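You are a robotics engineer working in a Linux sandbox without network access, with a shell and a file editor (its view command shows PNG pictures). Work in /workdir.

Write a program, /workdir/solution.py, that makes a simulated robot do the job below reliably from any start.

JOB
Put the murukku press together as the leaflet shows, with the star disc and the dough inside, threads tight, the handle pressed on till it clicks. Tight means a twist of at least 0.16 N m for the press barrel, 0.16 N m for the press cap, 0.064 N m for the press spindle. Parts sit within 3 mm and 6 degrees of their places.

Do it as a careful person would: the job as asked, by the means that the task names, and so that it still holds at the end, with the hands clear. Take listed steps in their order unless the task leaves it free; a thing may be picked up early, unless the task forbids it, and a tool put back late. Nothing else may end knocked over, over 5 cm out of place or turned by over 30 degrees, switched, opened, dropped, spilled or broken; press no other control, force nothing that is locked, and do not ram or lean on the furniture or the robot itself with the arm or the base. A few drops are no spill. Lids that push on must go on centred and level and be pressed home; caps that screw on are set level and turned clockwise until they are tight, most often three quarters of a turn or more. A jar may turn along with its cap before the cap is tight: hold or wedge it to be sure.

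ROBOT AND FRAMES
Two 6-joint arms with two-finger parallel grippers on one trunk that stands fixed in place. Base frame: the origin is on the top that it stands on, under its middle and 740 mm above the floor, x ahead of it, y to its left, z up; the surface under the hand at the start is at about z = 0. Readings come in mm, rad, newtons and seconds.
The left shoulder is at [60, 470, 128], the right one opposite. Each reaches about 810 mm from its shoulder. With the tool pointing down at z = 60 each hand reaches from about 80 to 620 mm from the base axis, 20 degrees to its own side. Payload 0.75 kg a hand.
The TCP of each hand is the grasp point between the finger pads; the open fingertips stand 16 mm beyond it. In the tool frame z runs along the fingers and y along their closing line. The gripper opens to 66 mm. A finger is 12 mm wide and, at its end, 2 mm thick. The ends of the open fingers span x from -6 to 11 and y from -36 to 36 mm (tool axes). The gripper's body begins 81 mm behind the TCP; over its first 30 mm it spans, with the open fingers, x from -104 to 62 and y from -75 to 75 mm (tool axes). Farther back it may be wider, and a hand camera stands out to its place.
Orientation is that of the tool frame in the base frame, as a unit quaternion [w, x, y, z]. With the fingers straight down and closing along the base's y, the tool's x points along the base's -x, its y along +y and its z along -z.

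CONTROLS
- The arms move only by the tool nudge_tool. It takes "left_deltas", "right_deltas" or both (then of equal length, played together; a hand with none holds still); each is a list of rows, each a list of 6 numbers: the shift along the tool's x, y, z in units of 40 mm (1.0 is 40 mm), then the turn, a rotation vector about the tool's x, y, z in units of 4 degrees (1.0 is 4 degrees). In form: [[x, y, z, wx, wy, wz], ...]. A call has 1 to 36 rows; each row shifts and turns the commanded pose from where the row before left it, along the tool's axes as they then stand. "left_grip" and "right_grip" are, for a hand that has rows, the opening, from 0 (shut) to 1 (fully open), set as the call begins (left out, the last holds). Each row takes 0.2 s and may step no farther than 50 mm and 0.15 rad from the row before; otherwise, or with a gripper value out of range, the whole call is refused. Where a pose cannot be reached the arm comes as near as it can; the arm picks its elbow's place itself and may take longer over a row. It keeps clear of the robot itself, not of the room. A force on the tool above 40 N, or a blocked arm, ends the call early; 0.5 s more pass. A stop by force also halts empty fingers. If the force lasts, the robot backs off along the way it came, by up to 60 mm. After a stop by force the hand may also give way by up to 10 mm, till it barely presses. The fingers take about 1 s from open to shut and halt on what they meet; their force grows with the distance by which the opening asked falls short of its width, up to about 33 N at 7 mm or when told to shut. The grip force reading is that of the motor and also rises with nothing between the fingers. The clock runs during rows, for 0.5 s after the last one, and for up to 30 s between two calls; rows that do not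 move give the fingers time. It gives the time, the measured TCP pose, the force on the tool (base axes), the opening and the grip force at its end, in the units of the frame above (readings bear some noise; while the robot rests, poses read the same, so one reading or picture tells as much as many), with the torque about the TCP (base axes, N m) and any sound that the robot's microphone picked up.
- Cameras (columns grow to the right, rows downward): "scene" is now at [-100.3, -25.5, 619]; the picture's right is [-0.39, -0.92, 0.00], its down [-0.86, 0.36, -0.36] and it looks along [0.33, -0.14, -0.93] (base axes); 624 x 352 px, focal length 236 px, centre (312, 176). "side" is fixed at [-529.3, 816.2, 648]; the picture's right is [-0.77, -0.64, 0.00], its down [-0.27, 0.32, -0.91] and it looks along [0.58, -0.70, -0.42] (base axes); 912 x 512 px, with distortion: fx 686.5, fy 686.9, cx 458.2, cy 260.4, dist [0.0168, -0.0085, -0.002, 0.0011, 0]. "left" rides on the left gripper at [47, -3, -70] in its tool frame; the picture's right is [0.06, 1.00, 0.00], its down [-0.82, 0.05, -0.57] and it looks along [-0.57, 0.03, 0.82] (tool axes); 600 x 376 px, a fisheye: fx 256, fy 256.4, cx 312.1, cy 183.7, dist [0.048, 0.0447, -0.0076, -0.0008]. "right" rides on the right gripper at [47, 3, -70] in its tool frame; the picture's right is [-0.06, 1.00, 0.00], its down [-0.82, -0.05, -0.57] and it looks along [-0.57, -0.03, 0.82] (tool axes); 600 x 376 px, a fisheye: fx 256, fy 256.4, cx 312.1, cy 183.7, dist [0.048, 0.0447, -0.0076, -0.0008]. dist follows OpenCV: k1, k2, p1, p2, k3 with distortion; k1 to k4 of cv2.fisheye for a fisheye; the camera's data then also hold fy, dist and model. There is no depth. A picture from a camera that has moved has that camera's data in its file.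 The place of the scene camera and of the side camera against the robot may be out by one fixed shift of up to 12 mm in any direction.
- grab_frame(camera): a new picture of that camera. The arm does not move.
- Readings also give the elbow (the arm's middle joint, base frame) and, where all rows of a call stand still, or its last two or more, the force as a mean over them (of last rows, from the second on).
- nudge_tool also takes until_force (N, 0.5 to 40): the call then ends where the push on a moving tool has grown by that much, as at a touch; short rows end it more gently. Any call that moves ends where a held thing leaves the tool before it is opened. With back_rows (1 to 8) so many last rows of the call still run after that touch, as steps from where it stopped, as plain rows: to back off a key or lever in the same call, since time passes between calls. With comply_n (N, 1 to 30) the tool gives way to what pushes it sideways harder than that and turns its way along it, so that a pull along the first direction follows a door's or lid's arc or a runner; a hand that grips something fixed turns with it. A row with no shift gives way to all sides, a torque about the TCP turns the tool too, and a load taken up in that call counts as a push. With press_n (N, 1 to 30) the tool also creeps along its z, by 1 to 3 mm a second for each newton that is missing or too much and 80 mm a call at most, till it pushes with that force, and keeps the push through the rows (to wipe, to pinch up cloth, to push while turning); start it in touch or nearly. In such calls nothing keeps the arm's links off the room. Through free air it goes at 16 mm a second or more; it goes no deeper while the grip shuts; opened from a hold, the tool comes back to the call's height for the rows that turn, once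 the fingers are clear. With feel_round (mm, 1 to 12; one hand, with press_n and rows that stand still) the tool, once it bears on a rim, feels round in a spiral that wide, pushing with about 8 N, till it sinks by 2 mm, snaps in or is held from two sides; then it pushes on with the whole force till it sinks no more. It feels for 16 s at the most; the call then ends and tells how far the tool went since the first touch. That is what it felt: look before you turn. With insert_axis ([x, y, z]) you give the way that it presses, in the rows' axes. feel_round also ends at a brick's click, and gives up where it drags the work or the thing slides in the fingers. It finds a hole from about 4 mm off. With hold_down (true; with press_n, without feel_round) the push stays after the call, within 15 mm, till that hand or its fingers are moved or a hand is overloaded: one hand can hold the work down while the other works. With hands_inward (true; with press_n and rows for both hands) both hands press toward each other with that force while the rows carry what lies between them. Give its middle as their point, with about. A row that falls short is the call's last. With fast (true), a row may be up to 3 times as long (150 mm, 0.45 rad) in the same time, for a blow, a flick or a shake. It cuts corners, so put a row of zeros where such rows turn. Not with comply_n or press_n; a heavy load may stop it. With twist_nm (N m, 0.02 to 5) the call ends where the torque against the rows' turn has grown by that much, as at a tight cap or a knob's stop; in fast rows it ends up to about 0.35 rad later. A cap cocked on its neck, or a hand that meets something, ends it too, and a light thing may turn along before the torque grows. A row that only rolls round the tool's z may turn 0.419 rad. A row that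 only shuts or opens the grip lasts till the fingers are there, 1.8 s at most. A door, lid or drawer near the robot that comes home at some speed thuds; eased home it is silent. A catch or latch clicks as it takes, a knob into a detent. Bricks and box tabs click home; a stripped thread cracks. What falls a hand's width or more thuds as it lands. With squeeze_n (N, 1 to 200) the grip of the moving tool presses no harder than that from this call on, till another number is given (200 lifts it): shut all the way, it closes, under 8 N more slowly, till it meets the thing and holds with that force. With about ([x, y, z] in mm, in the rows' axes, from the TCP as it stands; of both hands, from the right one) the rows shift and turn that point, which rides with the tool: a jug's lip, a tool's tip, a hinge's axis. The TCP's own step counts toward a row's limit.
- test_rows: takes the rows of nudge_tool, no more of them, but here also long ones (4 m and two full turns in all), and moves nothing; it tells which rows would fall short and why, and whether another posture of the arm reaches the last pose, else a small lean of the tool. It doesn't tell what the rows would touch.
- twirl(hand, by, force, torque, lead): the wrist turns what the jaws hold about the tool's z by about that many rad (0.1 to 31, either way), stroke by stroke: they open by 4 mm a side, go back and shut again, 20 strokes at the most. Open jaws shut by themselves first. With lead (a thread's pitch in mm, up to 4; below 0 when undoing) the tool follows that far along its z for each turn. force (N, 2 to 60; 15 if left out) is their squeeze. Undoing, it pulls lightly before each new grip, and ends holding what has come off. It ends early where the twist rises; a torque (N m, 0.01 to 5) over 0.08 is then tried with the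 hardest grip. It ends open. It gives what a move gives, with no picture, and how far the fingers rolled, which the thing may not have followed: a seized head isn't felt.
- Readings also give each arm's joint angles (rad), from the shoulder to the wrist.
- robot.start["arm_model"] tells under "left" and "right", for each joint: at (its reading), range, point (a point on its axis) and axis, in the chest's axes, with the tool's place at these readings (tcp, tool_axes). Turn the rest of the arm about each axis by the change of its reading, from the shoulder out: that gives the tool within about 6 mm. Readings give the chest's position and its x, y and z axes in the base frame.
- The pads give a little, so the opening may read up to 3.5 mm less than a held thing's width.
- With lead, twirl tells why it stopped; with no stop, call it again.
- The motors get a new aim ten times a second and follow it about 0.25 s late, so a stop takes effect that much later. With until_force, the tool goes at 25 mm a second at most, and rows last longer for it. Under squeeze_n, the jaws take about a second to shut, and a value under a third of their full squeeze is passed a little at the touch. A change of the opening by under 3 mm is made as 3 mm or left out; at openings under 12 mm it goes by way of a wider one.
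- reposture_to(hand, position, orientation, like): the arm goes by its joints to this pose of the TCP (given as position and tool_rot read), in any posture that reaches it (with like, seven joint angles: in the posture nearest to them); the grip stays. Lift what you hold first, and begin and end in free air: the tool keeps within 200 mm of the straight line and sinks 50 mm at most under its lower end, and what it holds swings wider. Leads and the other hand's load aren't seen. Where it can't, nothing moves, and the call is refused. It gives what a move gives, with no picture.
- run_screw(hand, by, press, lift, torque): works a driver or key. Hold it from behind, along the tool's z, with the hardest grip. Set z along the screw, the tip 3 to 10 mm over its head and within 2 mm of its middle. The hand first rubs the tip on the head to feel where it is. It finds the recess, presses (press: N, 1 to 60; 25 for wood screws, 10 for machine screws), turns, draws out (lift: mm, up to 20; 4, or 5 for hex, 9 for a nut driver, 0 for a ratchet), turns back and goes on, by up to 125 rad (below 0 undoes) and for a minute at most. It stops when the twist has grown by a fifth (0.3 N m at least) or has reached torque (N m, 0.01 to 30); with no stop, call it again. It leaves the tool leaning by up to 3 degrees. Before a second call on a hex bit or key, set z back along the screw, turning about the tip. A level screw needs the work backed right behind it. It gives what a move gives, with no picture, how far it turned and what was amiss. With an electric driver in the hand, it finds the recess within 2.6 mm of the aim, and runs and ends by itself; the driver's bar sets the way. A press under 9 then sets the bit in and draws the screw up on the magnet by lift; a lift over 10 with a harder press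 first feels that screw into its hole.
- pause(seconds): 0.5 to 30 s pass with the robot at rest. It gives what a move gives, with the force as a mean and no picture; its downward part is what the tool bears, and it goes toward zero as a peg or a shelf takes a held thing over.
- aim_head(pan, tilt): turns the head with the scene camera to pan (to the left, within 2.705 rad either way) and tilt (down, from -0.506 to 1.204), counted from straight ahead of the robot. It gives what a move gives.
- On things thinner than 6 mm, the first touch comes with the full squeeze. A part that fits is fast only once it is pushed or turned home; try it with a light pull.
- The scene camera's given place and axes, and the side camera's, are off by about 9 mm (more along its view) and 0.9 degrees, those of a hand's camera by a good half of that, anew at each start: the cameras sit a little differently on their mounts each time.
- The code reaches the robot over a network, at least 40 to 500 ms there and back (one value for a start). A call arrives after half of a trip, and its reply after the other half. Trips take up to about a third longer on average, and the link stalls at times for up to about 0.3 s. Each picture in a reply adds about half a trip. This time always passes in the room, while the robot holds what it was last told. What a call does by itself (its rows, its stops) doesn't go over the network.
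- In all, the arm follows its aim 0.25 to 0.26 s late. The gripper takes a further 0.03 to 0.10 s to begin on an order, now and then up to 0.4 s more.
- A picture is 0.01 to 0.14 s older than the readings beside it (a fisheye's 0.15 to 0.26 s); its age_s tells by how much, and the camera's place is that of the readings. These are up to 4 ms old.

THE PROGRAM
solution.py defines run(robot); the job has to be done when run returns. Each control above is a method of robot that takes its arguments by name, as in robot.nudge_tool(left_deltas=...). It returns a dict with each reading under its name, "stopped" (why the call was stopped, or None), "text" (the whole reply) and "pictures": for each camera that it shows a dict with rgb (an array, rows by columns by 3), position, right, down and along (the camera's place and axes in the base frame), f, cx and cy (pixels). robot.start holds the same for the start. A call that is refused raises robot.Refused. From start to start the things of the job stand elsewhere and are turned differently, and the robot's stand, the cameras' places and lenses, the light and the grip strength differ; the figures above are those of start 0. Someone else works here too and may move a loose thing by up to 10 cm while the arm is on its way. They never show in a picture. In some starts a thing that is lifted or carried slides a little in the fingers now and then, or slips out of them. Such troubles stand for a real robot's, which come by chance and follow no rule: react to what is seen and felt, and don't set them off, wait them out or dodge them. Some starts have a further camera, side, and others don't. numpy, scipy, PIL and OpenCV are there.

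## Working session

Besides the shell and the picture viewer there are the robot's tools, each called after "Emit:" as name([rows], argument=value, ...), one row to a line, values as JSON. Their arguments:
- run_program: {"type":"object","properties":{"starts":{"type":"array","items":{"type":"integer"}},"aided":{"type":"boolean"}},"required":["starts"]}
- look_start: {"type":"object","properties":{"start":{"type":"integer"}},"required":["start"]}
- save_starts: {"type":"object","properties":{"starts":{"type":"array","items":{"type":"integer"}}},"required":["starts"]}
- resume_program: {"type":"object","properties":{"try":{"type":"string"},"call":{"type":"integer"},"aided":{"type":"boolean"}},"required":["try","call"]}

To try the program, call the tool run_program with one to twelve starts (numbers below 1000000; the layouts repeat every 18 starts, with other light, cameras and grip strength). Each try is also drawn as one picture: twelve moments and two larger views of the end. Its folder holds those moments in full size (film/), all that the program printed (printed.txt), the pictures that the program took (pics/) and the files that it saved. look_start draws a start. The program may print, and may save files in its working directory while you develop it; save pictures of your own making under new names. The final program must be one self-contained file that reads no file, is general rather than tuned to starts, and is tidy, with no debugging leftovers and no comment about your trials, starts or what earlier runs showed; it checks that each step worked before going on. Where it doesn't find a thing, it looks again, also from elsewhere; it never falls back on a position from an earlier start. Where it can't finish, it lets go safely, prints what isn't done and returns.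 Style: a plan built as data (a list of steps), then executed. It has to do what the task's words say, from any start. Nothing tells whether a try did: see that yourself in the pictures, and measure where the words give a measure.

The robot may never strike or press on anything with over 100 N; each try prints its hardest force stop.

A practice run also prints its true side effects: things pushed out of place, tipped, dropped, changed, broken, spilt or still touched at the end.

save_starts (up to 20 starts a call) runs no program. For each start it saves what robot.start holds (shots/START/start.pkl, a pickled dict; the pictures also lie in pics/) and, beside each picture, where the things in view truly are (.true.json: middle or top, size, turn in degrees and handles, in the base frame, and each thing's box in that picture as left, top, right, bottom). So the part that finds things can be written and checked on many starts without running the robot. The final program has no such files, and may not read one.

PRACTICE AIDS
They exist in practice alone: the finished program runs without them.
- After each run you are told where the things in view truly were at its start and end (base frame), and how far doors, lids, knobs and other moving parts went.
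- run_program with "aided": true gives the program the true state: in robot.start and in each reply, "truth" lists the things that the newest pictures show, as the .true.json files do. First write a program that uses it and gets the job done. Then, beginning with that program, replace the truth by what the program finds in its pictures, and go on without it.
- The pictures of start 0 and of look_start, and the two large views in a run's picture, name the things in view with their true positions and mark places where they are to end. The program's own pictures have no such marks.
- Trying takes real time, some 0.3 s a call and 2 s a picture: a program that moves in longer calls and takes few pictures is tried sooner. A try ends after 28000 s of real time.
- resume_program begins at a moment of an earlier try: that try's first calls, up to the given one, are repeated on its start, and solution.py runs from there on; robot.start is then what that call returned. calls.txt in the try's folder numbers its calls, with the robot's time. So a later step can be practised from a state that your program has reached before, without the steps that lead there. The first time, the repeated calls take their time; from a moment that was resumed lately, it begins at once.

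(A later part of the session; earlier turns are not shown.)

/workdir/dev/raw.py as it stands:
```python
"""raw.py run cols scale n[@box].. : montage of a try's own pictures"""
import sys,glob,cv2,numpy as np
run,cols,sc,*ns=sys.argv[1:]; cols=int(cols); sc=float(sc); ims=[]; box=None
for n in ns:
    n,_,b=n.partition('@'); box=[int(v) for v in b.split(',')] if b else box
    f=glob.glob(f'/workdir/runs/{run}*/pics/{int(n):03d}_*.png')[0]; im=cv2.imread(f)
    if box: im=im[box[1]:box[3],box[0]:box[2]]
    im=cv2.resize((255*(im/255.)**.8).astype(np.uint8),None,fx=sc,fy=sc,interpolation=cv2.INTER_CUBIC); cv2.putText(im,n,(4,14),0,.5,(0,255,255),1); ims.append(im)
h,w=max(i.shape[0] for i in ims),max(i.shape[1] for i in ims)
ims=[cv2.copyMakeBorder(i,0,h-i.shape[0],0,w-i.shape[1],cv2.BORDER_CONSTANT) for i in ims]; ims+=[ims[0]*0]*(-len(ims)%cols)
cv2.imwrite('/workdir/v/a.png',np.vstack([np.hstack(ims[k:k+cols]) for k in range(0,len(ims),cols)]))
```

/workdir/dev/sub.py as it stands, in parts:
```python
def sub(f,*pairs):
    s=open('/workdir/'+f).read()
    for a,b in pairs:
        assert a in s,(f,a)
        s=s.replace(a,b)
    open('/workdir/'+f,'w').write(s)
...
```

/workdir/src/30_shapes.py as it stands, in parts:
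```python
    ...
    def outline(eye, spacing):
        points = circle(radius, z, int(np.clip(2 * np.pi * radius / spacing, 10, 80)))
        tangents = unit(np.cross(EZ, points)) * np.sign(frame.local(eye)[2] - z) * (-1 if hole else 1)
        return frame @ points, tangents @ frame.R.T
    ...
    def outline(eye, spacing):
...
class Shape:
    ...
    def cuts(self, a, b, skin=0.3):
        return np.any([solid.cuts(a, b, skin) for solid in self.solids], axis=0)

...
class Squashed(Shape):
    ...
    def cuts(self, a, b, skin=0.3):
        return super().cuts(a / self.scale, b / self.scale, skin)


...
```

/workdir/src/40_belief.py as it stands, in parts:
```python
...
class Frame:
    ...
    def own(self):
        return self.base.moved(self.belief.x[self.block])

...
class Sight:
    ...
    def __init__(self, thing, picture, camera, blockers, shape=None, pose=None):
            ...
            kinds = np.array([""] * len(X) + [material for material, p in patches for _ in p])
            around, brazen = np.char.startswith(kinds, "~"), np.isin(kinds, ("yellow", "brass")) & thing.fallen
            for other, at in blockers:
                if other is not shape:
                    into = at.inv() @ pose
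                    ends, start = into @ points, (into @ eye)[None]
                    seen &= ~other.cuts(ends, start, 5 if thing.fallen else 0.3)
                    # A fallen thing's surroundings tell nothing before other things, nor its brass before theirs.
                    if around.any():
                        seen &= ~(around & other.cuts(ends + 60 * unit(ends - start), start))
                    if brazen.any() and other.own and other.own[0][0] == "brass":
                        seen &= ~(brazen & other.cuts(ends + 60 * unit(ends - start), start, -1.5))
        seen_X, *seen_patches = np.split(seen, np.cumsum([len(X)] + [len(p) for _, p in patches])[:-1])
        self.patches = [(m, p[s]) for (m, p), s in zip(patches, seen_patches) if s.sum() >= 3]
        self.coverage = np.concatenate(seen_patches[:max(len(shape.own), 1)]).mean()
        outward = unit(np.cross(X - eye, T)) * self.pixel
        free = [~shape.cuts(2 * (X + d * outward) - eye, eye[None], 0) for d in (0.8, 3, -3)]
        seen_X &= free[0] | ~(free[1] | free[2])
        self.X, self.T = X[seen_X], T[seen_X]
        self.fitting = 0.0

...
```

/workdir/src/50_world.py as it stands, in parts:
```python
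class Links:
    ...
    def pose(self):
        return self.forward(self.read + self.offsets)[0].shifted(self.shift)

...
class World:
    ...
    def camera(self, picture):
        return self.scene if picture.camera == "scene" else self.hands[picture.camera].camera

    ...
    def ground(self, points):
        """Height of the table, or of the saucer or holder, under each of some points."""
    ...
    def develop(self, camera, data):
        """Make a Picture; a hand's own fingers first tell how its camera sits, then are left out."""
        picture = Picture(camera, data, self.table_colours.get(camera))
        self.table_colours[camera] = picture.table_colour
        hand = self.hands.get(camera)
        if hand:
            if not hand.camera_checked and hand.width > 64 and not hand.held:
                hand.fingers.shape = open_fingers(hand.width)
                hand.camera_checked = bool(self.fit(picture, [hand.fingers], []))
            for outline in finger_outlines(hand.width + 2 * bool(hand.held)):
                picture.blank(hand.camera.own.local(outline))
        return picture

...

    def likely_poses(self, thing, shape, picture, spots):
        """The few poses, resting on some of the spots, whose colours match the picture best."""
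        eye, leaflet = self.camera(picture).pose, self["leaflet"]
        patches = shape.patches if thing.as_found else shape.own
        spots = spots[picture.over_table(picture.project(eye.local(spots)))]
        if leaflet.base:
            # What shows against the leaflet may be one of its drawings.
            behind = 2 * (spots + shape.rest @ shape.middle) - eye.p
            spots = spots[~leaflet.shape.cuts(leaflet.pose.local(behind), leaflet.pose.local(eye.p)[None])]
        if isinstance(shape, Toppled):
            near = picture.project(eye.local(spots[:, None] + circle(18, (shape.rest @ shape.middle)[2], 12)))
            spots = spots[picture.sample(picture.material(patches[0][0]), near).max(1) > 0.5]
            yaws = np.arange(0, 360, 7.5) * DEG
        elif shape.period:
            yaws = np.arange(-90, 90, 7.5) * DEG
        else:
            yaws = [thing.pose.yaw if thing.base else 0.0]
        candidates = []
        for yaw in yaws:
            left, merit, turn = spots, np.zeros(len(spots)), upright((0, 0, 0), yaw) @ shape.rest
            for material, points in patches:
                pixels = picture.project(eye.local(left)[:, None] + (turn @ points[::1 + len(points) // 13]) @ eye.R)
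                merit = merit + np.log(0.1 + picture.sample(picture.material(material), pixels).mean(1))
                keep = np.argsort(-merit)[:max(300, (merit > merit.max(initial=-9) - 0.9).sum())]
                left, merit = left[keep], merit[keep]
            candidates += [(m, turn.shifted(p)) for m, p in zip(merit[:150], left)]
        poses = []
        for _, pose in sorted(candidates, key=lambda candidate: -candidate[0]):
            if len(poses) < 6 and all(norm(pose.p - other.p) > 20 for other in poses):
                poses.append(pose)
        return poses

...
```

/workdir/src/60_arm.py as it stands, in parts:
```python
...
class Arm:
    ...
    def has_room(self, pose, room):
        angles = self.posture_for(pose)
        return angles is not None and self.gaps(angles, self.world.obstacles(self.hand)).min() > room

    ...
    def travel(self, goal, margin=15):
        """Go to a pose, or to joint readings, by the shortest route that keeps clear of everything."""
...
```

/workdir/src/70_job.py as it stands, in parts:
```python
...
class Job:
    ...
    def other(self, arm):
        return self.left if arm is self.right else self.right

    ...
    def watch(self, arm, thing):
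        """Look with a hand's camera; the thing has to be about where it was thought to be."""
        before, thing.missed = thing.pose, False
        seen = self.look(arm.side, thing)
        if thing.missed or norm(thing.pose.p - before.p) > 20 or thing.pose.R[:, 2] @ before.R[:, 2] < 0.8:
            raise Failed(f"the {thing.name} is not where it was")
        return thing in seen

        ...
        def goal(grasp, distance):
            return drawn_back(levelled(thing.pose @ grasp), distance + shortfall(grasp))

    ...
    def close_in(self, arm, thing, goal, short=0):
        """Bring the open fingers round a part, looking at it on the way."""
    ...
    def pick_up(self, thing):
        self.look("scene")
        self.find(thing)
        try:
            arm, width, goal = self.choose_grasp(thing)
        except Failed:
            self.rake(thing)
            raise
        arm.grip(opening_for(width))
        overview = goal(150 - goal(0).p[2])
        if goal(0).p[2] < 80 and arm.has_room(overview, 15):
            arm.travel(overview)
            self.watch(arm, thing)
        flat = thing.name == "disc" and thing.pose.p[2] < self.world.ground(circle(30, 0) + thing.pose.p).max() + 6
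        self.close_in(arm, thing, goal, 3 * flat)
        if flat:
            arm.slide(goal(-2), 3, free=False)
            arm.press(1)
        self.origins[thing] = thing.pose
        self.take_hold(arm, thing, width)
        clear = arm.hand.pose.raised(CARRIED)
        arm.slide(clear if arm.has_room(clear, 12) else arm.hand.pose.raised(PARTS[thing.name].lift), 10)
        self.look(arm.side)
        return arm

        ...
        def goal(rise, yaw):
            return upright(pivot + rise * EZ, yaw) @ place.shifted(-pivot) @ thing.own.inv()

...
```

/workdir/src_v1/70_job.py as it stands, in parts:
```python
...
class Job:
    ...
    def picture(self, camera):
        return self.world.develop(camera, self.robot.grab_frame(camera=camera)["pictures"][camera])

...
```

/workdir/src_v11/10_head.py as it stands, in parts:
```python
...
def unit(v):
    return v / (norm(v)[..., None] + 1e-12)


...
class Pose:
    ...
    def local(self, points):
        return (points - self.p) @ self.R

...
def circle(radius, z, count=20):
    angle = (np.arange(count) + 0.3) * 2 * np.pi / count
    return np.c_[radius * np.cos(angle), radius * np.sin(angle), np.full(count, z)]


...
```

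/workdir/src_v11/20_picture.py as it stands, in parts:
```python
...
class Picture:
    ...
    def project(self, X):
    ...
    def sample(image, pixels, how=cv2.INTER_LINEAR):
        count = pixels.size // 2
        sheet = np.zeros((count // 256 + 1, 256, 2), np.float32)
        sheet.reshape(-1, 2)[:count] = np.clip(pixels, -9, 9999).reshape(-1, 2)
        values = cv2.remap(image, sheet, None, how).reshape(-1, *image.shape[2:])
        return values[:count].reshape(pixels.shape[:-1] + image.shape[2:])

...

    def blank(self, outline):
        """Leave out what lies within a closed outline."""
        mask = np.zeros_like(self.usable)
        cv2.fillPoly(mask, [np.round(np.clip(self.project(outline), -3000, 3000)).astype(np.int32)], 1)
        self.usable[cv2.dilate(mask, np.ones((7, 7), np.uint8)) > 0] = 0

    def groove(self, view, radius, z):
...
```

View /workdir/v/a.png

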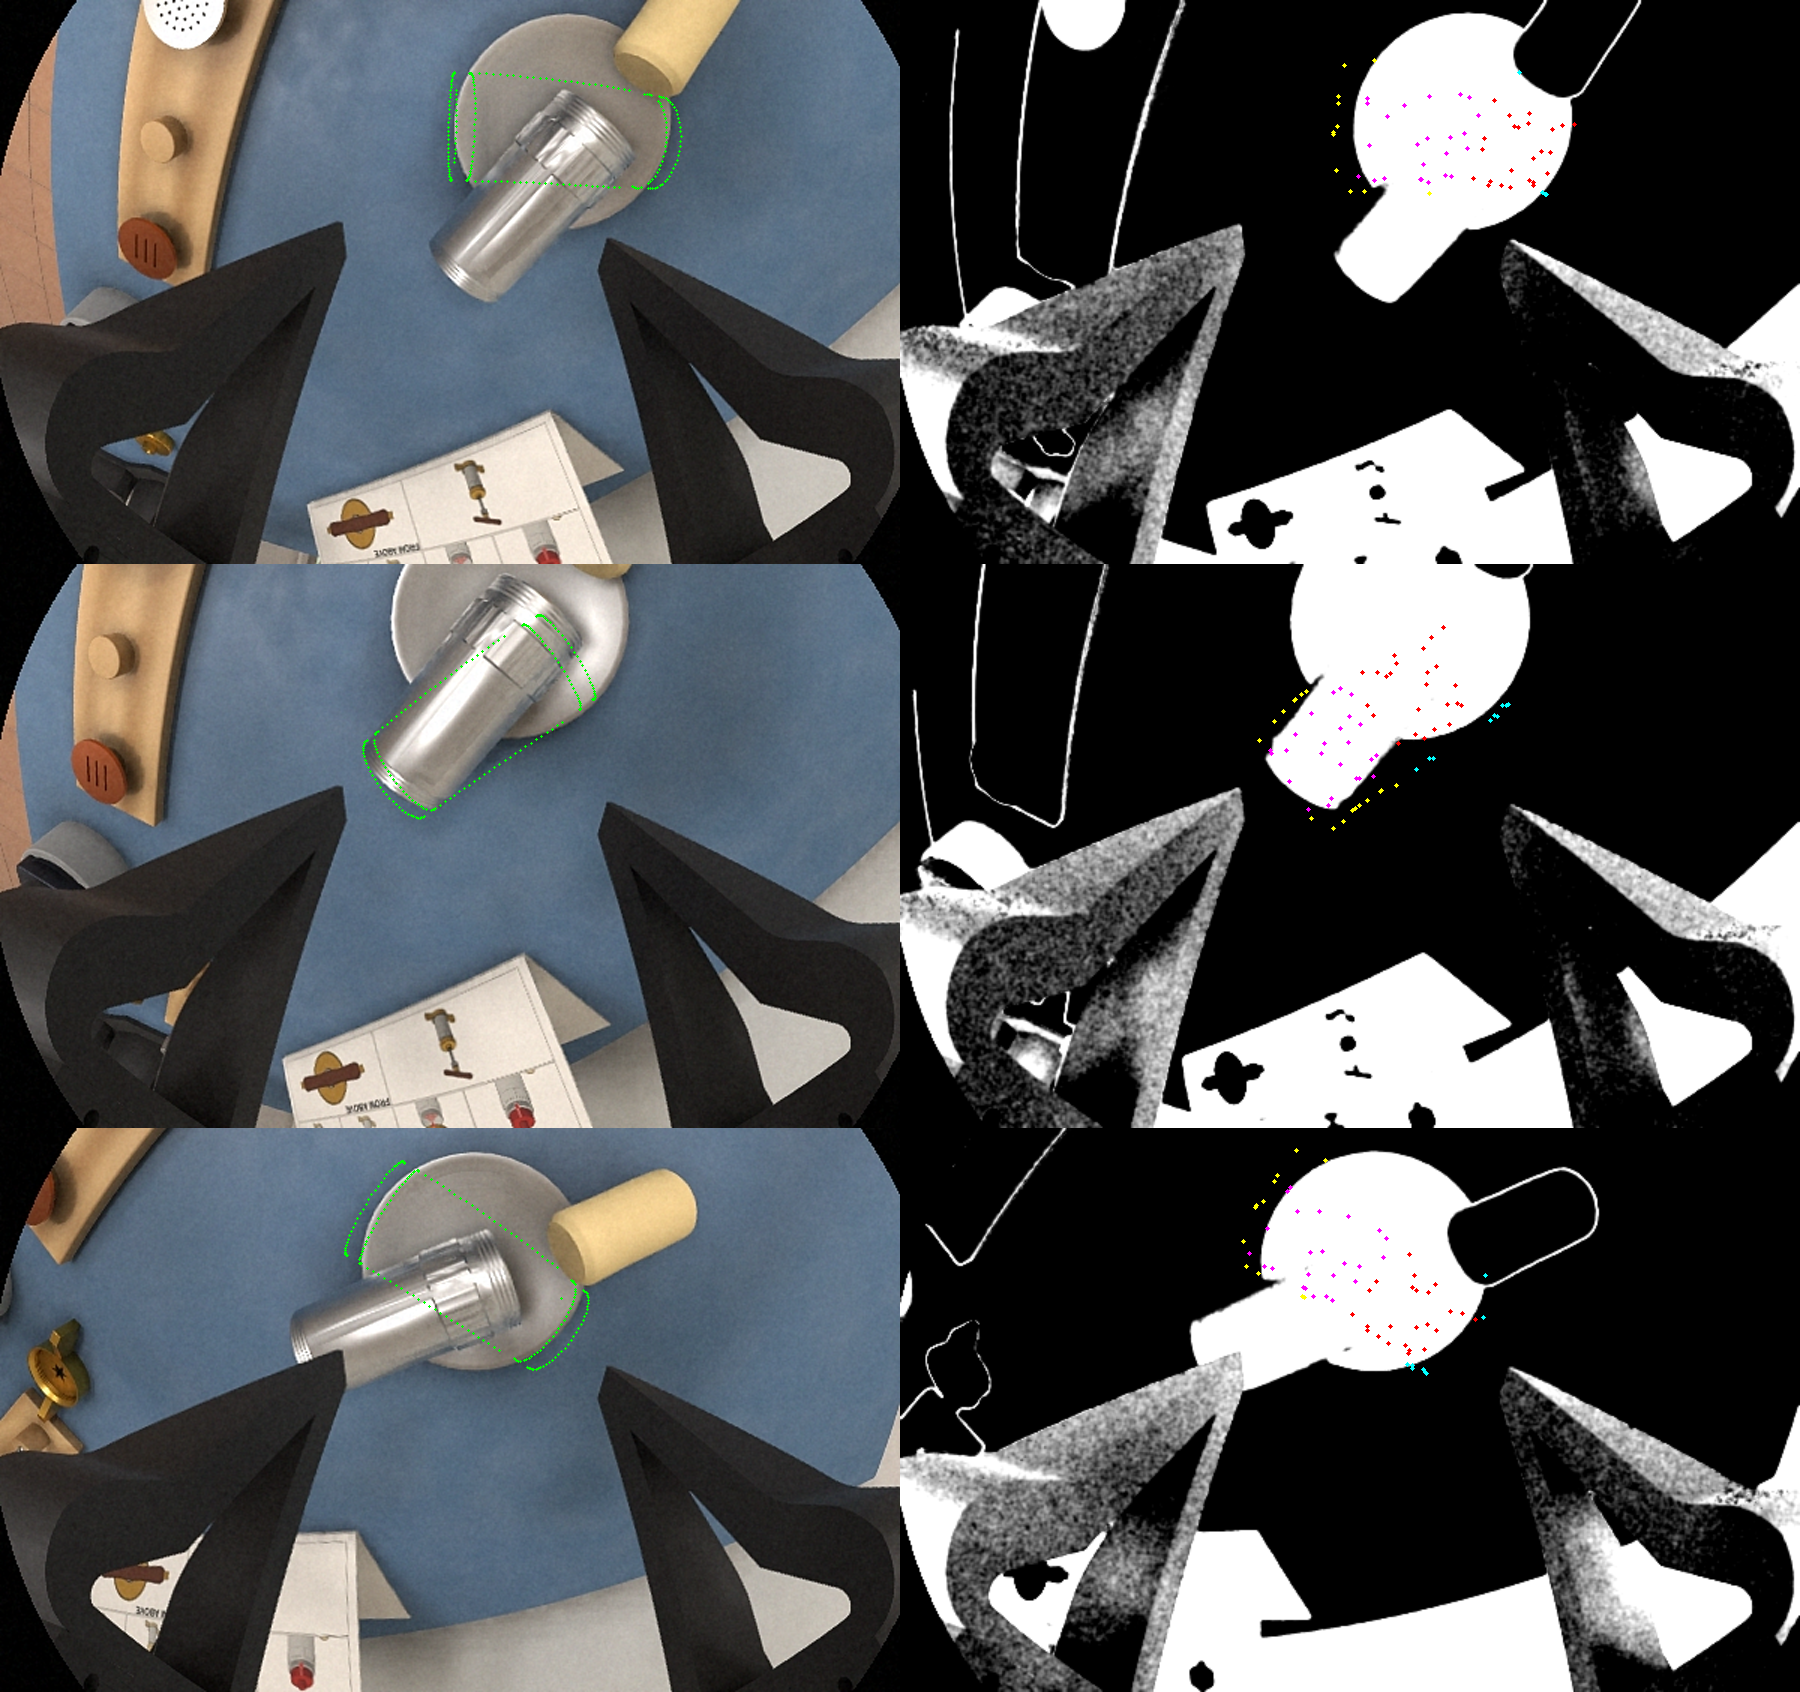

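```bash
cd /workdir && rm -rf src_v12 && cp -r src src_v12 && cat > /tmp/e.py <<'E'
exec(open('dev/sub.py').read())
sub('src/20_picture.py',('''    def blank(self, outline):
        """Leave out what lies within a closed outline."""
        mask = np.zeros_like(self.usable)
        cv2.fillPoly(mask, [np.round(np.clip(self.project(outline), -3000, 3000)).astype(np.int32)], 1)
        self.usable[cv2.dilate(mask, np.ones((7, 7), np.uint8)) > 0] = 0
''','''    def within(self, outline):
        """Which pixels lie within a closed outline, or close to it."""
        mask = np.zeros_like(self.usable)
        cv2.fillPoly(mask, [np.round(np.clip(self.project(outline), -3000, 3000)).astype(np.int32)], 1)
        return cv2.dilate(mask, np.ones((7, 7), np.uint8)) > 0
'''))
sub('src/50_world.py',('''                picture.blank(hand.camera.own.local(outline))
''','''                picture.usable[picture.within(hand.camera.own.local(outline))] = 0
'''),('''    def likely_poses(self, thing, shape, picture, spots):
''','''    def clues(self, picture, material):
        """How far each pixel speaks for a material. The saucer, being of steel, tells nothing of steel parts."""
        fits, saucer = picture.material(material).copy(), self["saucer"]
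        if "steel" in material and saucer.base:
            fits[picture.within(self.camera(picture).pose.local(saucer.pose @ circle(60, 12)))] = 0.75
        return fits

    def likely_poses(self, thing, shape, picture, spots):
'''),('''        patches = shape.patches if thing.as_found else shape.own
        spots = spots[picture''','''        patches = [(self.clues(picture, material), points)
                   for material, points in (shape.patches if thing.as_found else shape.own)]
        spots = spots[picture'''),('''picture.sample(picture.material(patches[0][0]), near)''','''picture.sample(patches[0][0], near)'''),
('''            for material, points in patches:
                pixels''','''            for clues, points in patches:
                pixels'''),('''picture.sample(picture.material(material), pixels).mean(1))
                keep''','''picture.sample(clues, pixels).mean(1))
                keep'''))
E
python3 /tmp/e.py; grep -n "blank" src/*.py dev/hook.py; OMP_NUM_THREADS=1 python3 dev/t_b.py 079_start1004 barrel 98 105 107 137 147 216 220 103 141 145 | grep -v "^  "; OMP_NUM_THREADS=1 python3 dev/t_b.py 079_start1004 barrel 103 141 145
```

```text
98 scene True 0.7s [184.4 324.1  35.9] [-0.2 -1.   0.1]
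105 left True 0.9s [231.  315.6  33.9] [ 0.1  1.  -0.1]
107 left True 1.0s [234.5 317.2  29.7] [ 0.1  1.  -0. ]
137 left True 1.1s [232.6 315.2  30.7] [ 0.1  1.  -0.1]
147 left False 0.9s [228.4 353.   34.6] [-0.9 -0.5 -0.1]
216 left True 0.8s [231.5 315.2  33.9] [ 0.1  1.  -0.1]
220 left True 1.0s [231.3 316.9  33. ] [ 0.1  1.  -0.1]
103 left True 1.0s [230.2 315.4  33.6] [ 0.   1.  -0.1]
141 left True 1.0s [239.1 315.   36.6] [0.3 1.  0.1]
145 left False 0.9s [228.4 353.   34.6] [-0.9 -0.5 -0.1]
103 left True 1.0s [230.2 315.4  33.6] [ 0.   1.  -0.1]
   1.40 True [230.7 315.   33.4] [230.2 315.4  33.6] [-0.  -1.   0.1] (2.5, 5) col 0.99 edge 0.37 fit 0.62
   1.37 True [233.4 311.6  29.5] [230.7 315.   33.4] [-0.  -1.   0.1] (2.5, 5) col 0.47 edge 0.37 fit 0.57
   1.33 True [233.4 300.2  26.7] [230.1 315.6  33.6] [-0.1 -1.   0.1] (2.5, 5) col 0.99 edge 0.37 fit 0.54
   1.25 True [232.8 306.5  32.9] [230.9 308.   35.2] [ 0.1  1.  -0.1] (2.5, 5) col 0.94 edge 0.29 fit 0.53
141 left True 0.9s [239.1 315.   36.6] [0.3 1.  0.1]
   1.26 True [241.1 307.3  33.6] [239.1 315.   36.6] [-0.3 -1.  -0.1] (2.5, 5) col 1.00 edge 0.28 fit 0.40
   1.23 True [232.5 299.3  32. ] [232.  299.4  31.5] [-0.1 -0.9 -0.4] (2.5, 5) col 0.95 edge 0.28 fit 0.34
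   1.22 True [240.8 309.8  32.7] [241.3 306.7  31.7] [-0.3 -0.9  0. ] (2.5, 5) col 0.95 edge 0.23 fit 0.39
   1.21 True [232.  298.6  30. ] [231.6 299.1  29.2] [0.  0.9 0.4] (2.5, 5) col 0.95 edge 0.28 fit 0.43
145 left False 0.9s [228.4 353.   34.6] [-0.9 -0.5 -0.1]
   1.11 True [212.4 379.   29.5] [205.1 374.2  34.4] [-0.5 -0.9 -0.1] (2.5, 5) col 0.92 edge 0.16 fit 0.17
   1.10 True [205.1 374.2  34.4] [205.6 373.   34.5] [-0.5 -0.8  0. ] (2.5, 5) col 0.96 edge 0.17 fit 0.25
   1.09 True [224.4 355.   29.5] [224.4 349.3  32.5] [-0.6 -0.8  0.2] (2.5, 5) col 0.43 edge 0.18 fit 0.27
   1.06 True [224.4 349.3  32.5] [225.2 349.8  28.6] [-0.6 -0.8  0.1] (2.5, 5) col 0.71 edge 0.22 fit 0.28Traceback (most recent call last):
  File "/workdir/dev/t_b.py", line 25, in <module>
    cv2.imwrite('v/a.png',np.vstack(ims))
                          ~~~~~~~~~^^^^^
    return _nx.concatenate(arrs, 0, dtype=dtype, casting=casting)
           ~~~~~~~~~~~~~~~^^^^^^^^^^^^^^^^^^^^^^^^^^^^^^^^^^^^^^^
ValueError: all the input array dimensions except for the concatenation axis must match exactly, but along dimension 1, the array at index 0 has size 1872 and the array at index 1 has size 1800
```

View /workdir/v/a.png

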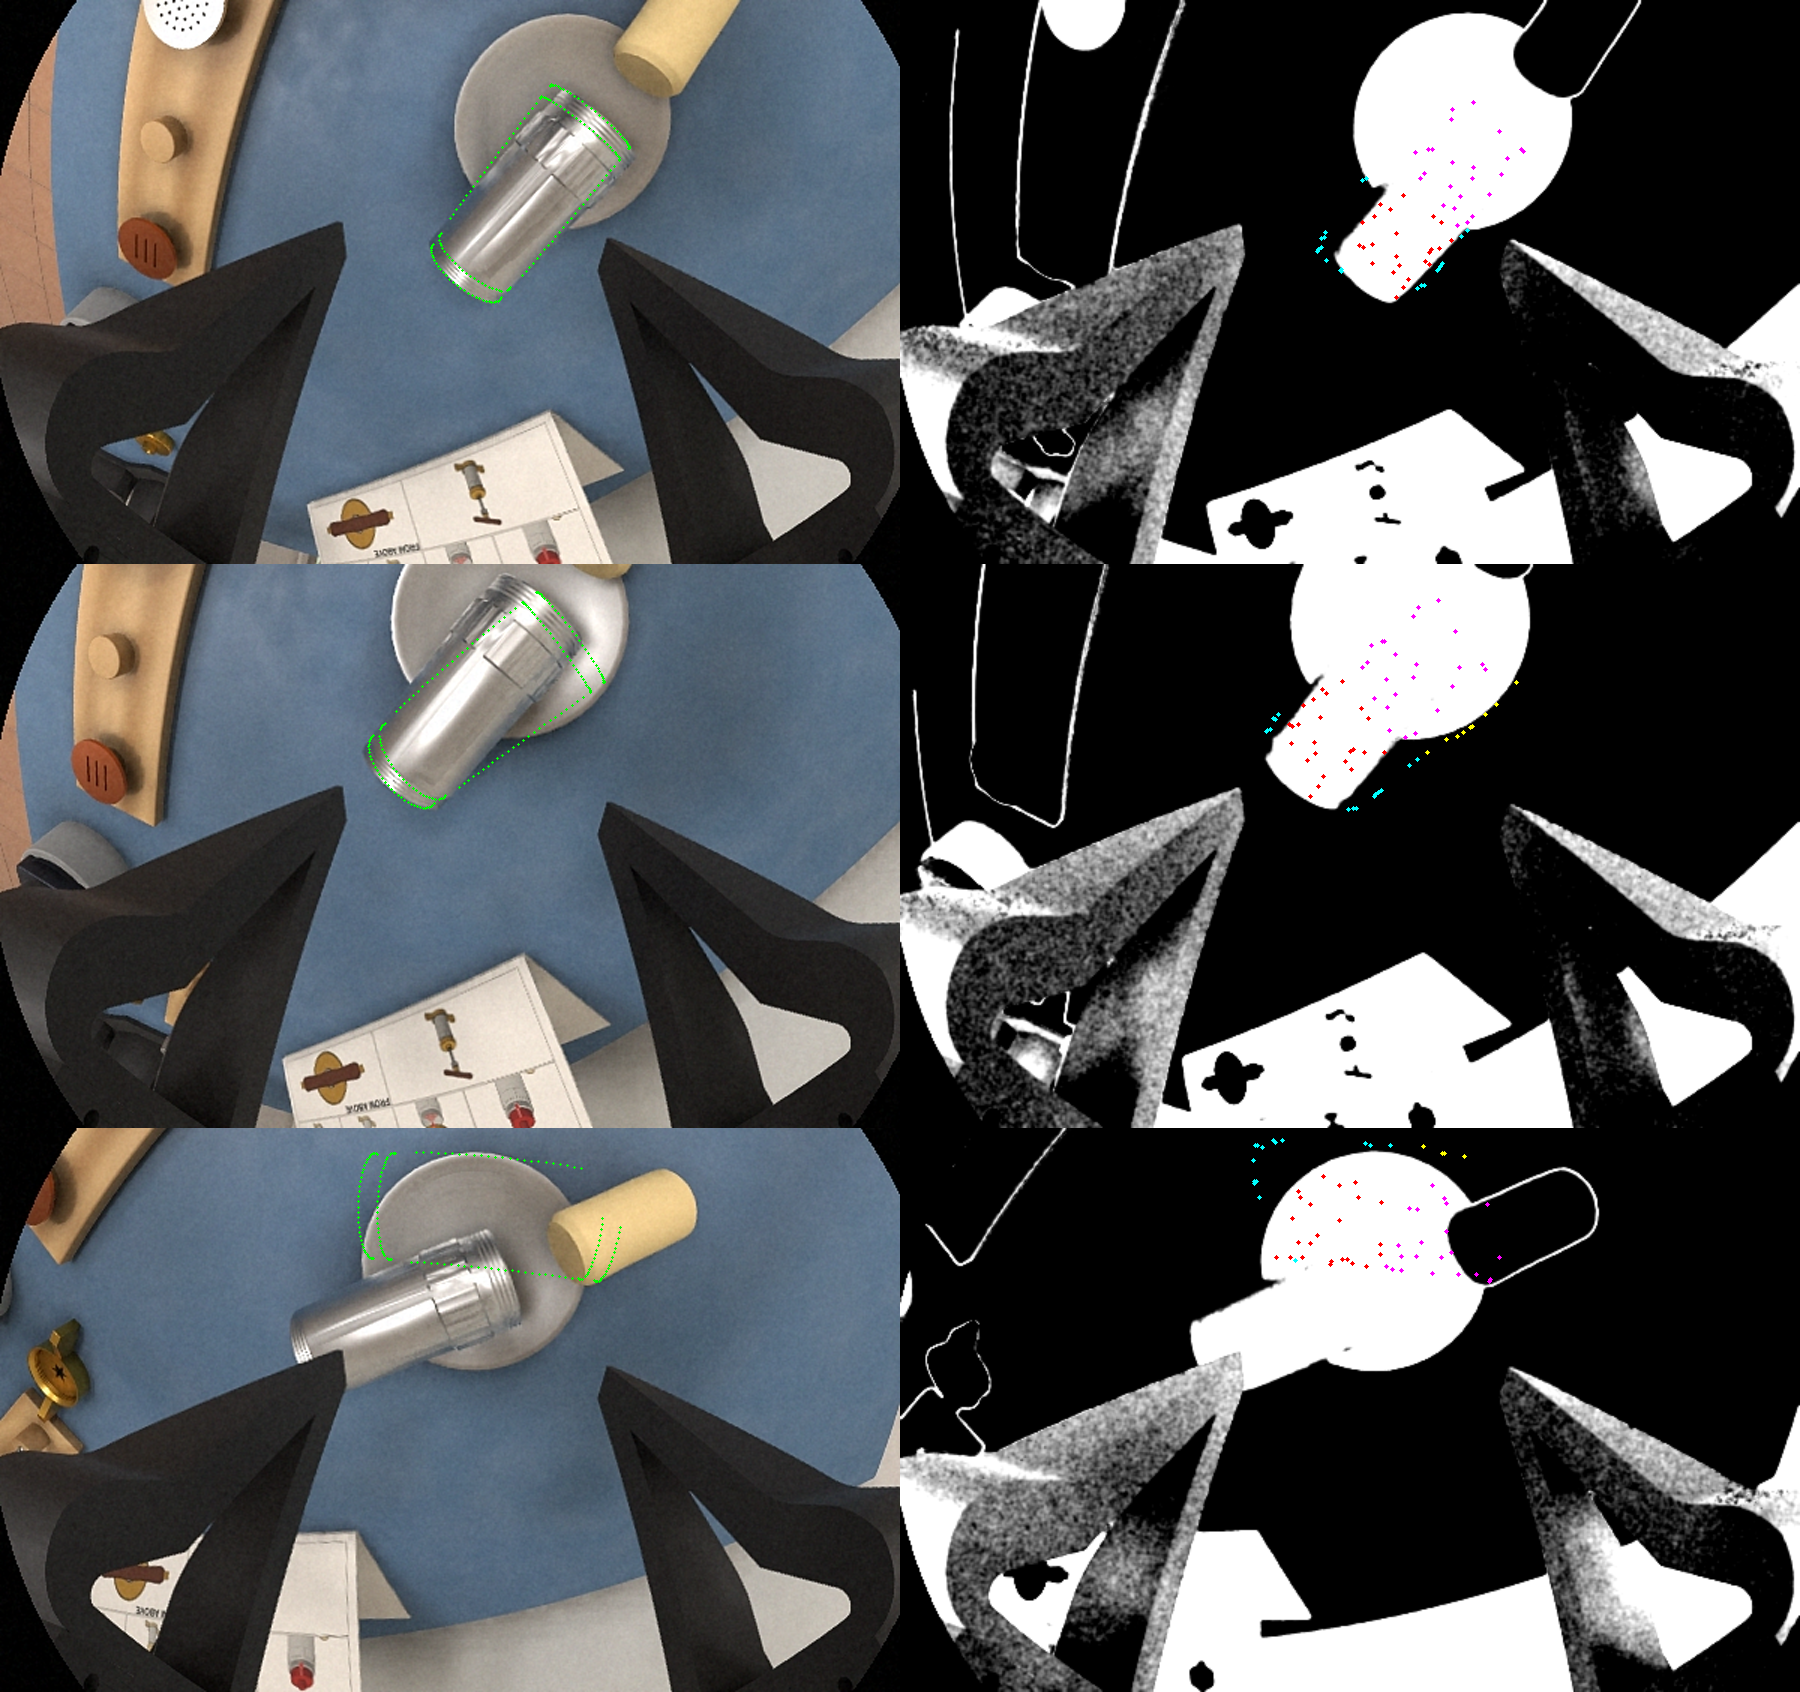

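```bash
cd /workdir && cat > /tmp/e.py <<'E'
exec(open('dev/sub.py').read())
sub('src/50_world.py',('''            fits[picture.within(self.camera(picture).pose.local(saucer.pose @ circle(60, 12)))] = 0.75
''','''            edge = self.camera(picture).pose.local(saucer.pose @ circle(60, 12))
            fits[picture.within(edge)] = 0.55 if material == "steel" else 0.9
'''),('''        """How far each pixel speaks for a material. The saucer, being of steel, tells nothing of steel parts."""''',
'''        """How far each pixel speaks for a material. The saucer, being of steel, tells little of steel parts."""'''))
sub('src/40_belief.py',('''                    if around.any():
                        seen &= ~(around & other.cuts(ends + 60 * unit(ends - start), start))
                    if brazen.any() and other.own and other.own[0][0] == "brass":
                        seen &= ~(brazen & other.cuts(ends + 60 * unit(ends - start), start, -1.5))
''','''                    mute = around | (brazen & any(material == "brass" for material, _ in other.own))
                    if mute.any():
                        seen &= ~(mute & other.cuts(ends + 60 * unit(ends - start), start, -1.5))
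'''))
E
python3 /tmp/e.py; OMP_NUM_THREADS=1 python3 dev/t_b.py 079_start1004 barrel 105 107 137 147 216 220 222 103 141 145 | grep -A1 -v "^  "
```

```text
105 left True 0.9s [232.  315.3  33.8] [ 0.1  1.  -0.1]
   1.41 True [231.3 315.7  34.4] [232.  315.3  33.8] [-0.1 -1.   0.1] (2.5, 5) col 0.99 edge 0.42 fit 0.73
--
107 left True 0.9s [233.5 317.   29.4] [ 0.1  1.  -0. ]
   1.33 True [232.7 314.1  33.1] [233.5 317.   29.4] [-0.1 -1.   0. ] (2.5, 5) col 1.00 edge 0.32 fit 0.58
--
137 left True 1.1s [231.4 307.5  32.4] [-0.1 -1.   0.1]
   1.36 True [236.1 310.1  33.8] [231.4 307.5  32.4] [-0.1 -1.   0.1] (2.5, 5) col 0.99 edge 0.40 fit 0.52
--
147 left False 0.8s [228.4 353.   34.6] [-0.9 -0.5 -0.1]
   1.13 True [ 42.3 336.   50.6] [ 41.8 333.8  53.5] [-0.2 -0.7  0.6] (2.5, 5) col 0.81 edge 0.33 fit 0.35
--
216 left True 0.9s [231.9 315.4  34.1] [ 0.1  1.  -0.1]
   1.42 True [232.5 315.4  34.4] [231.9 315.4  34.1] [-0.1 -1.   0.1] (2.5, 5) col 0.98 edge 0.41 fit 0.73
--
220 left True 0.9s [231.3 316.9  32.7] [ 0.1  1.  -0.1]
   1.52 True [231.4 316.6  34.1] [231.3 316.9  32.7] [-0.1 -1.   0.1] (2.5, 5) col 1.00 edge 0.54 fit 0.68
--
222 left True 0.8s [232.1 315.8  31.8] [ 0.1  1.  -0. ]
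   1.43 True [232.3 315.5  31.6] [232.1 315.8  31.8] [-0.1 -1.   0. ] (2.5, 5) col 0.99 edge 0.43 fit 0.51
--
103 left True 1.0s [230.2 315.5  33.7] [ 0.   1.  -0.1]
   1.40 True [230.9 313.7  34.7] [230.2 315.5  33.7] [-0.  -1.   0.1] (2.5, 5) col 0.97 edge 0.37 fit 0.57
--
141 left True 0.9s [231.9 314.9  32.7] [ 0.1  1.  -0.1]
   1.44 True [231.9 315.1  34. ] [231.9 314.9  32.7] [-0.1 -1.   0.1] (2.5, 5) col 0.96 edge 0.44 fit 0.75
--
145 left True 1.0s [231.6 315.1  33.1] [ 0.1  1.  -0.1]
   1.25 True [231.5 315.   33.9] [231.6 315.1  33.1] [-0.1 -1.   0.1] (2.5, 5) col 0.97 edge 0.34 fit 0.67
```

```bash
cd /workdir && cat > /tmp/e.py <<'E'
exec(open('dev/sub.py').read())
sub('src/70_job.py',('''        overview = goal(150 - goal(0).p[2])
        if goal(0).p[2] < 80 and arm.has_room(overview, 15):
            arm.travel(overview)
            self.watch(arm, thing)
        flat = thing.name == "disc" and thing.pose.p[2] < self.world.ground(circle(30, 0) + thing.pose.p).max() + 6
        self.close_in(arm, thing, goal, 3 * flat)
''','''        overview = goal(150 - goal(0).p[2])
        try:
            if goal(0).p[2] < 80 and arm.has_room(overview, 15):
                arm.travel(overview)
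                self.watch(arm, thing)
            flat = thing.name == "disc" and thing.pose.p[2] < self.world.ground(circle(30, 0) + thing.pose.p).max() + 6
            self.close_in(arm, thing, goal, 3 * flat)
        finally:
            thing.fallen = thing.fallen or thing.missed     # something may have knocked it over
'''))
E
python3 /tmp/e.py; OMP_NUM_THREADS=1 python3 dev/t_b.py 079_start1004 dough 528 539 | grep -A2 -v "^  ";  OMP_NUM_THREADS=1 python3 dev/t_b.py 079_start1004 dough 522 534 | grep -A2 -v "^  "; dev/show.sh 079_start98 255 300 200
```

```text
528 left True 1.1s [236.5 430.8  27.3] [-0.   1.  -0.1]
   1.67 True [242.  432.1  18.3] [238.8 431.8  22.4] [ 0.1 -1.   0. ] (2.5, 5) col 1.00 edge 0.55 fit 0.54
   1.66 True [236.2 430.9  28.2] [236.5 430.8  27.3] [-0.   1.  -0.1] (2.5, 5) col 0.96 edge 0.64 fit 0.58
--
539 left True 1.0s [237.2 433.   26.2] [ 0.   1.  -0.2]
   1.62 True [236.6 432.   27.9] [237.2 433.   26.2] [ 0.   1.  -0.2] (2.5, 5) col 1.00 edge 0.63 fit 0.77
   1.61 True [236.5 434.1  25.7] [236.9 432.9  25.7] [-0.  -0.9  0.4] (0.3, 0.2) col 0.99 edge 0.62 fit 0.68
522 scene True 0.8s [238.8 434.7  22.5] [-0.  -1.   0.2]
   1.60 True [238.8 434.7  22.5] [238.8 434.7  22.5] [-0.  -1.   0.2] (2.5, 5) col 0.99 edge 0.71 fit 0.94
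   1.59 True [234.8 427.7  31.5] [234.4 428.3  31.5] [-0.  -1.   0.3] (3, 0.2) col 0.99 edge 0.69 fit 0.89
--
534 scene True 0.9s [233.  427.7  30.7] [-0.  -0.9  0.3]
   1.46 True [236.  414.   30.2] [233.  427.7  30.7] [-0.  -0.9  0.3] (2.5, 5) col 0.94 edge 0.62 fit 0.87
   1.46 True [233.  427.7  30.7] [233.  427.7  30.7] [-0.  -0.9  0.3] (0.3, 0.2) col 0.94 edge 0.62 fit 0.87
  L255_right d=0.1/0.1 cap:0.80[-3.8,1.6,-0.3]
256 {right: 5} t=540.3 p=[-12.9,-293.6,19.2] f=[-0.3,0.2,0.6] w=66.0 g=0.2 
257 {right: 1, right_grip: 0.0, sq: 200} t=541.9 p=[-13.1,-293.3,19.3] f=[-1.1,-0.5,6.3] w=58.4 g=32.2 
258 {right: 2} t=543.0 p=[-13.1,-293.3,19.3] f=[-0.3,-1.4,4.3] w=58.4 g=33.1 
259 {right: 14} t=546.6 p=[-16.4,-296.7,77.7] f=[-0.6,1.2,-1.5] w=58.4 g=32.8 
  L260_right d=0.0/0.0 cap:0.76[-2.6,-0.1,0.2]
>>> @260 pick_up cap est[-282.4   63.8   59. ] t0.3 y-77 turned=0.00 | cap@260 [-9, -289] yaw-62 z58 t1 ring@260 [112, -25] yaw-101 z0 t0
>>> @260 fetch cap est[-282.4   63.8   59. ] t0.3 y-77 turned=0.00 | cap@260 [-9, -289] yaw-62 z58 t1 ring@260 [112, -25] yaw-101 z0 t0
  L261_scene d=0.0/0.0 hand:0.96[-1.2,-3.5,-0.1] barr:0.91[0.9,-2.5,-0.6] spin:0.91[0.1,-3.9,-0.4] ring:0.94[0.9,-2.4,0.2]
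262 {right: 31} t=554.8 p=[95.2,-52.4,152.8] f=[-0.6,-0.5,-2.3] w=58.4 g=33.0 
  L263_right d=1.0/0.1 cap:0.63[0.2,-3.3,0.5] barr:0.65[1.6,-1.9,-0.6] spin:0.93[0.1,-3.9,-0.4]
264 {right: 8} t=557.9 p=[110.6,-29.2,144.1] f=[-0.1,-0.4,-2.7] w=58.4 g=32.2 
  L265_right d=0.6/0.3 cap:0.62[0.7,-3.1,0.2] ring:0.94[1.0,-2.0,0.2]
266 {right: 7} t=560.4 p=[108.9,-29.7,136.1] f=[-0.5,-2.6,-2.0] w=58.4 g=33.0 
  L267_right d=0.3/0.1 cap:0.62[0.8,-2.8,-0.1] ring:0.87[1.0,-2.1,0.3]
>>> @267 bring cap est[ -0.4  -0.1 114.6] t0.1 y43 turned=0.00 | cap@267 [112, -25] yaw58 z115 t0 ring@267 [112, -25] yaw-101 z0 t0
268 {right: 4} t=562.4 p=[110.2,-28.6,132.8] f=[0.1,-0.2,0.5] w=58.4 g=32.9 
269 {right: 5} t=564.0 p=[110.2,-28.5,132.5] f=[0.3,-2.6,1.1] w=58.4 g=32.5 
270 {right: 1, right_grip: 1.0, sq: 200} t=565.1 p=[110.2,-27.9,132.6] f=[0.1,-0.5,0.1] w=66.0 g=0.1 
271 {right: 2} t=566.2 p=[110.2,-27.9,132.6] f=[0.0,-0.5,1.5] w=66.0 g=0.1 
272 {right: 10} t=568.9 p=[110.7,-26.2,160.1] f=[-0.1,0.4,-1.0] w=66.0 g=0.0 
273 {right: 6} t=570.8 p=[97.2,-50.6,159.6] f=[0.9,-0.7,-1.0] w=66.0 g=0.1 
  L274_right d=0.2/0.1 spin:0.94[0.2,-3.8,-0.3] MISS cap(m0.27,c1.0)! ring(m0.16,c0.4)!
275 {right: 30} t=578.3 p=[95.1,-10.6,161.6] f=[-0.6,0.2,-0.2] w=66.0 g=0.0 
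  L276_right d=0.2/0.1 MISS cap(m0.30,c1.0)! ring(m0.25,c0.4)!
  L277_scene d=0.1/0.0 ring:0.95[1.3,-1.2,0.2]
278 {right: 5} t=581.4 p=[95.7,-7.0,158.3] f=[-0.1,2.8,1.8] w=66.0 g=0.0 
  L279_right d=0.1/0.0 MISS cap(m0.23,c1.0)! ring(m0.46,c0.3)!
280 {right: 21} t=587.0 p=[125.9,-10.0,160.0] f=[-0.4,-0.9,-0.4] w=66.0 g=0.0 
  L281_right d=1.3/0.4 spin:0.80[0.2,-3.8,-0.3] MISS cap(m0.28,c1.0)! ring(m0.13,c0.4)!
  L282_scene d=0.1/0.0 ring:0.85[1.3,-1.2,0.2] MISS cap(m0.38,c1.0)!
>>> @282 set the cap onto the barrel: the cap does not sit in its place
  L283_scene d=0.1/0.0 ring:0.85[1.3,-1.2,0.2] MISS cap(m0.42,c0.6)!
284 {right: 1, right_grip: 1.0, sq: 200} t=591.0 p=[125.9,-10.0,160.0] f=[0.6,-1.1,-0.2] w=66.0 g=0.0 
285 {right: 2} t=592.0 p=[125.9,-10.0,160.0] f=[0.2,-0.2,-1.4] w=66.0 g=0.1 
286 {right: 13} t=595.4 p=[70.8,-95.6,142.6] f=[-0.1,-0.9,-1.1] w=66.0 g=0.0 
  L287_right d=1.5/0.2 ring:0.57[1.8,-0.5,0.3] hand:0.92[-1.1,-3.4,-0.1]
>>> @287 examine cap est[ -0.8   0.4 111.7] t0.0 y43 turned=0.00 | cap@287 [-21, -339] yaw-43 z0 t180 ring@287 [113, -25] yaw-101 z0 t0
288 {right: 14} t=600.4 p=[133.2,-15.3,159.4] f=[0.2,-1.6,-1.7] w=66.0 g=0.1 
  L289_right d=1.6/0.3 hand:0.82[-1.1,-3.4,-0.1] MISS cap(m0.31,c1.0)! ring(m0.34,c0.4)!
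290 {right: 15} t=604.9 p=[134.8,-33.5,158.1] f=[-1.3,-0.9,-0.3] w=66.0 g=0.0 
  L291_right d=0.4/0.1 spin:0.88[0.3,-3.8,-0.3] MISS cap(m0.32,c1.0)! ring(m0.54,c0.4)!
  L292_scene d=0.1/0.0 hand:0.97[-1.1,-3.4,-0.1] ring:0.88[1.4,-1.0,0.2] MISS cap(m0.58,c0.5)!
  L293_scene d=0.1/0.0 hand:0.97[-1.1,-3.4,-0.1] ring:0.88[1.4,-1.0,0.2] MISS cap(m0.65,c0.4)!
294 {right: 21} t=613.9 p=[110.9,-28.5,194.5] f=[-0.3,-0.7,0.1] w=66.0 g=0.0 
  L295_right d=1.0/0.3 spin:0.82[0.3,-3.8,-0.3] ring:0.58[0.6,-1.0,0.3] MISS cap(m0.98,c0.5)!
296 {right: 31} t=624.7 p=[111.0,-29.2,191.0] f=[0.4,-0.7,-2.1] w=66.0 g=0.3 
  L297_right d=1.2/0.2 hand:0.90[-1.0,-3.5,-0.2] spin:0.87[0.3,-3.8,-0.3] ring:0.94[0.8,-1.4,0.3] MISS cap(m0.77,c0.5)!
298 {right: 33} t=635.6 p=[143.3,-267.4,232.0] f=[0.0,0.6,0.2] w=66.0 g=0.0 
299 {left: 20} t=640.4 p=[111.8,-22.0,192.0] f=[0.8,-2.0,0.4] w=65.7 g=0.0 
  L300_left d=0.3/0.1 hand:0.94[-1.0,-3.4,-0.2] MISS cap(m0.85,c0.5)!
```

```bash
cd /workdir && grep -n "heard" runs/079_start98/calls.log | cut -c1-260; sed -n 268,276p runs/079_start98/calls.txt | cut -c1-200; python3 dev/raw.py 079_start98 2 1.3 265 267 274 277
```

```text
1022:559 nudge {right: 5} t=1242.1 p=[104.5,-28.4,248.2] f=[-2.1,3.2,18.5] t=[-0.05,-0.08,-0.06] w=0.0 g=25.5 heard: snap
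268 562.4 s nudge_tool
269 564.0 s nudge_tool
270 565.1 s nudge_tool
271 566.2 s nudge_tool
272 568.9 s nudge_tool
273 570.8 s nudge_tool
274 571.0 s grab_frame
275 578.3 s nudge_tool
276 578.5 s grab_frameTraceback (most recent call last):
  File "/workdir/dev/raw.py", line 6, in <module>
    f=glob.glob(f'/workdir/runs/{run}*/pics/{int(n):03d}_*.png')[0]; im=cv2.imread(f)
      ~~~~~~~~~~~~~~~~~~~~~~~~~~~~~~~~~~~~~~~~~~~~~~~~~~~~~~~~~~^^^
IndexError: list index out of range
```

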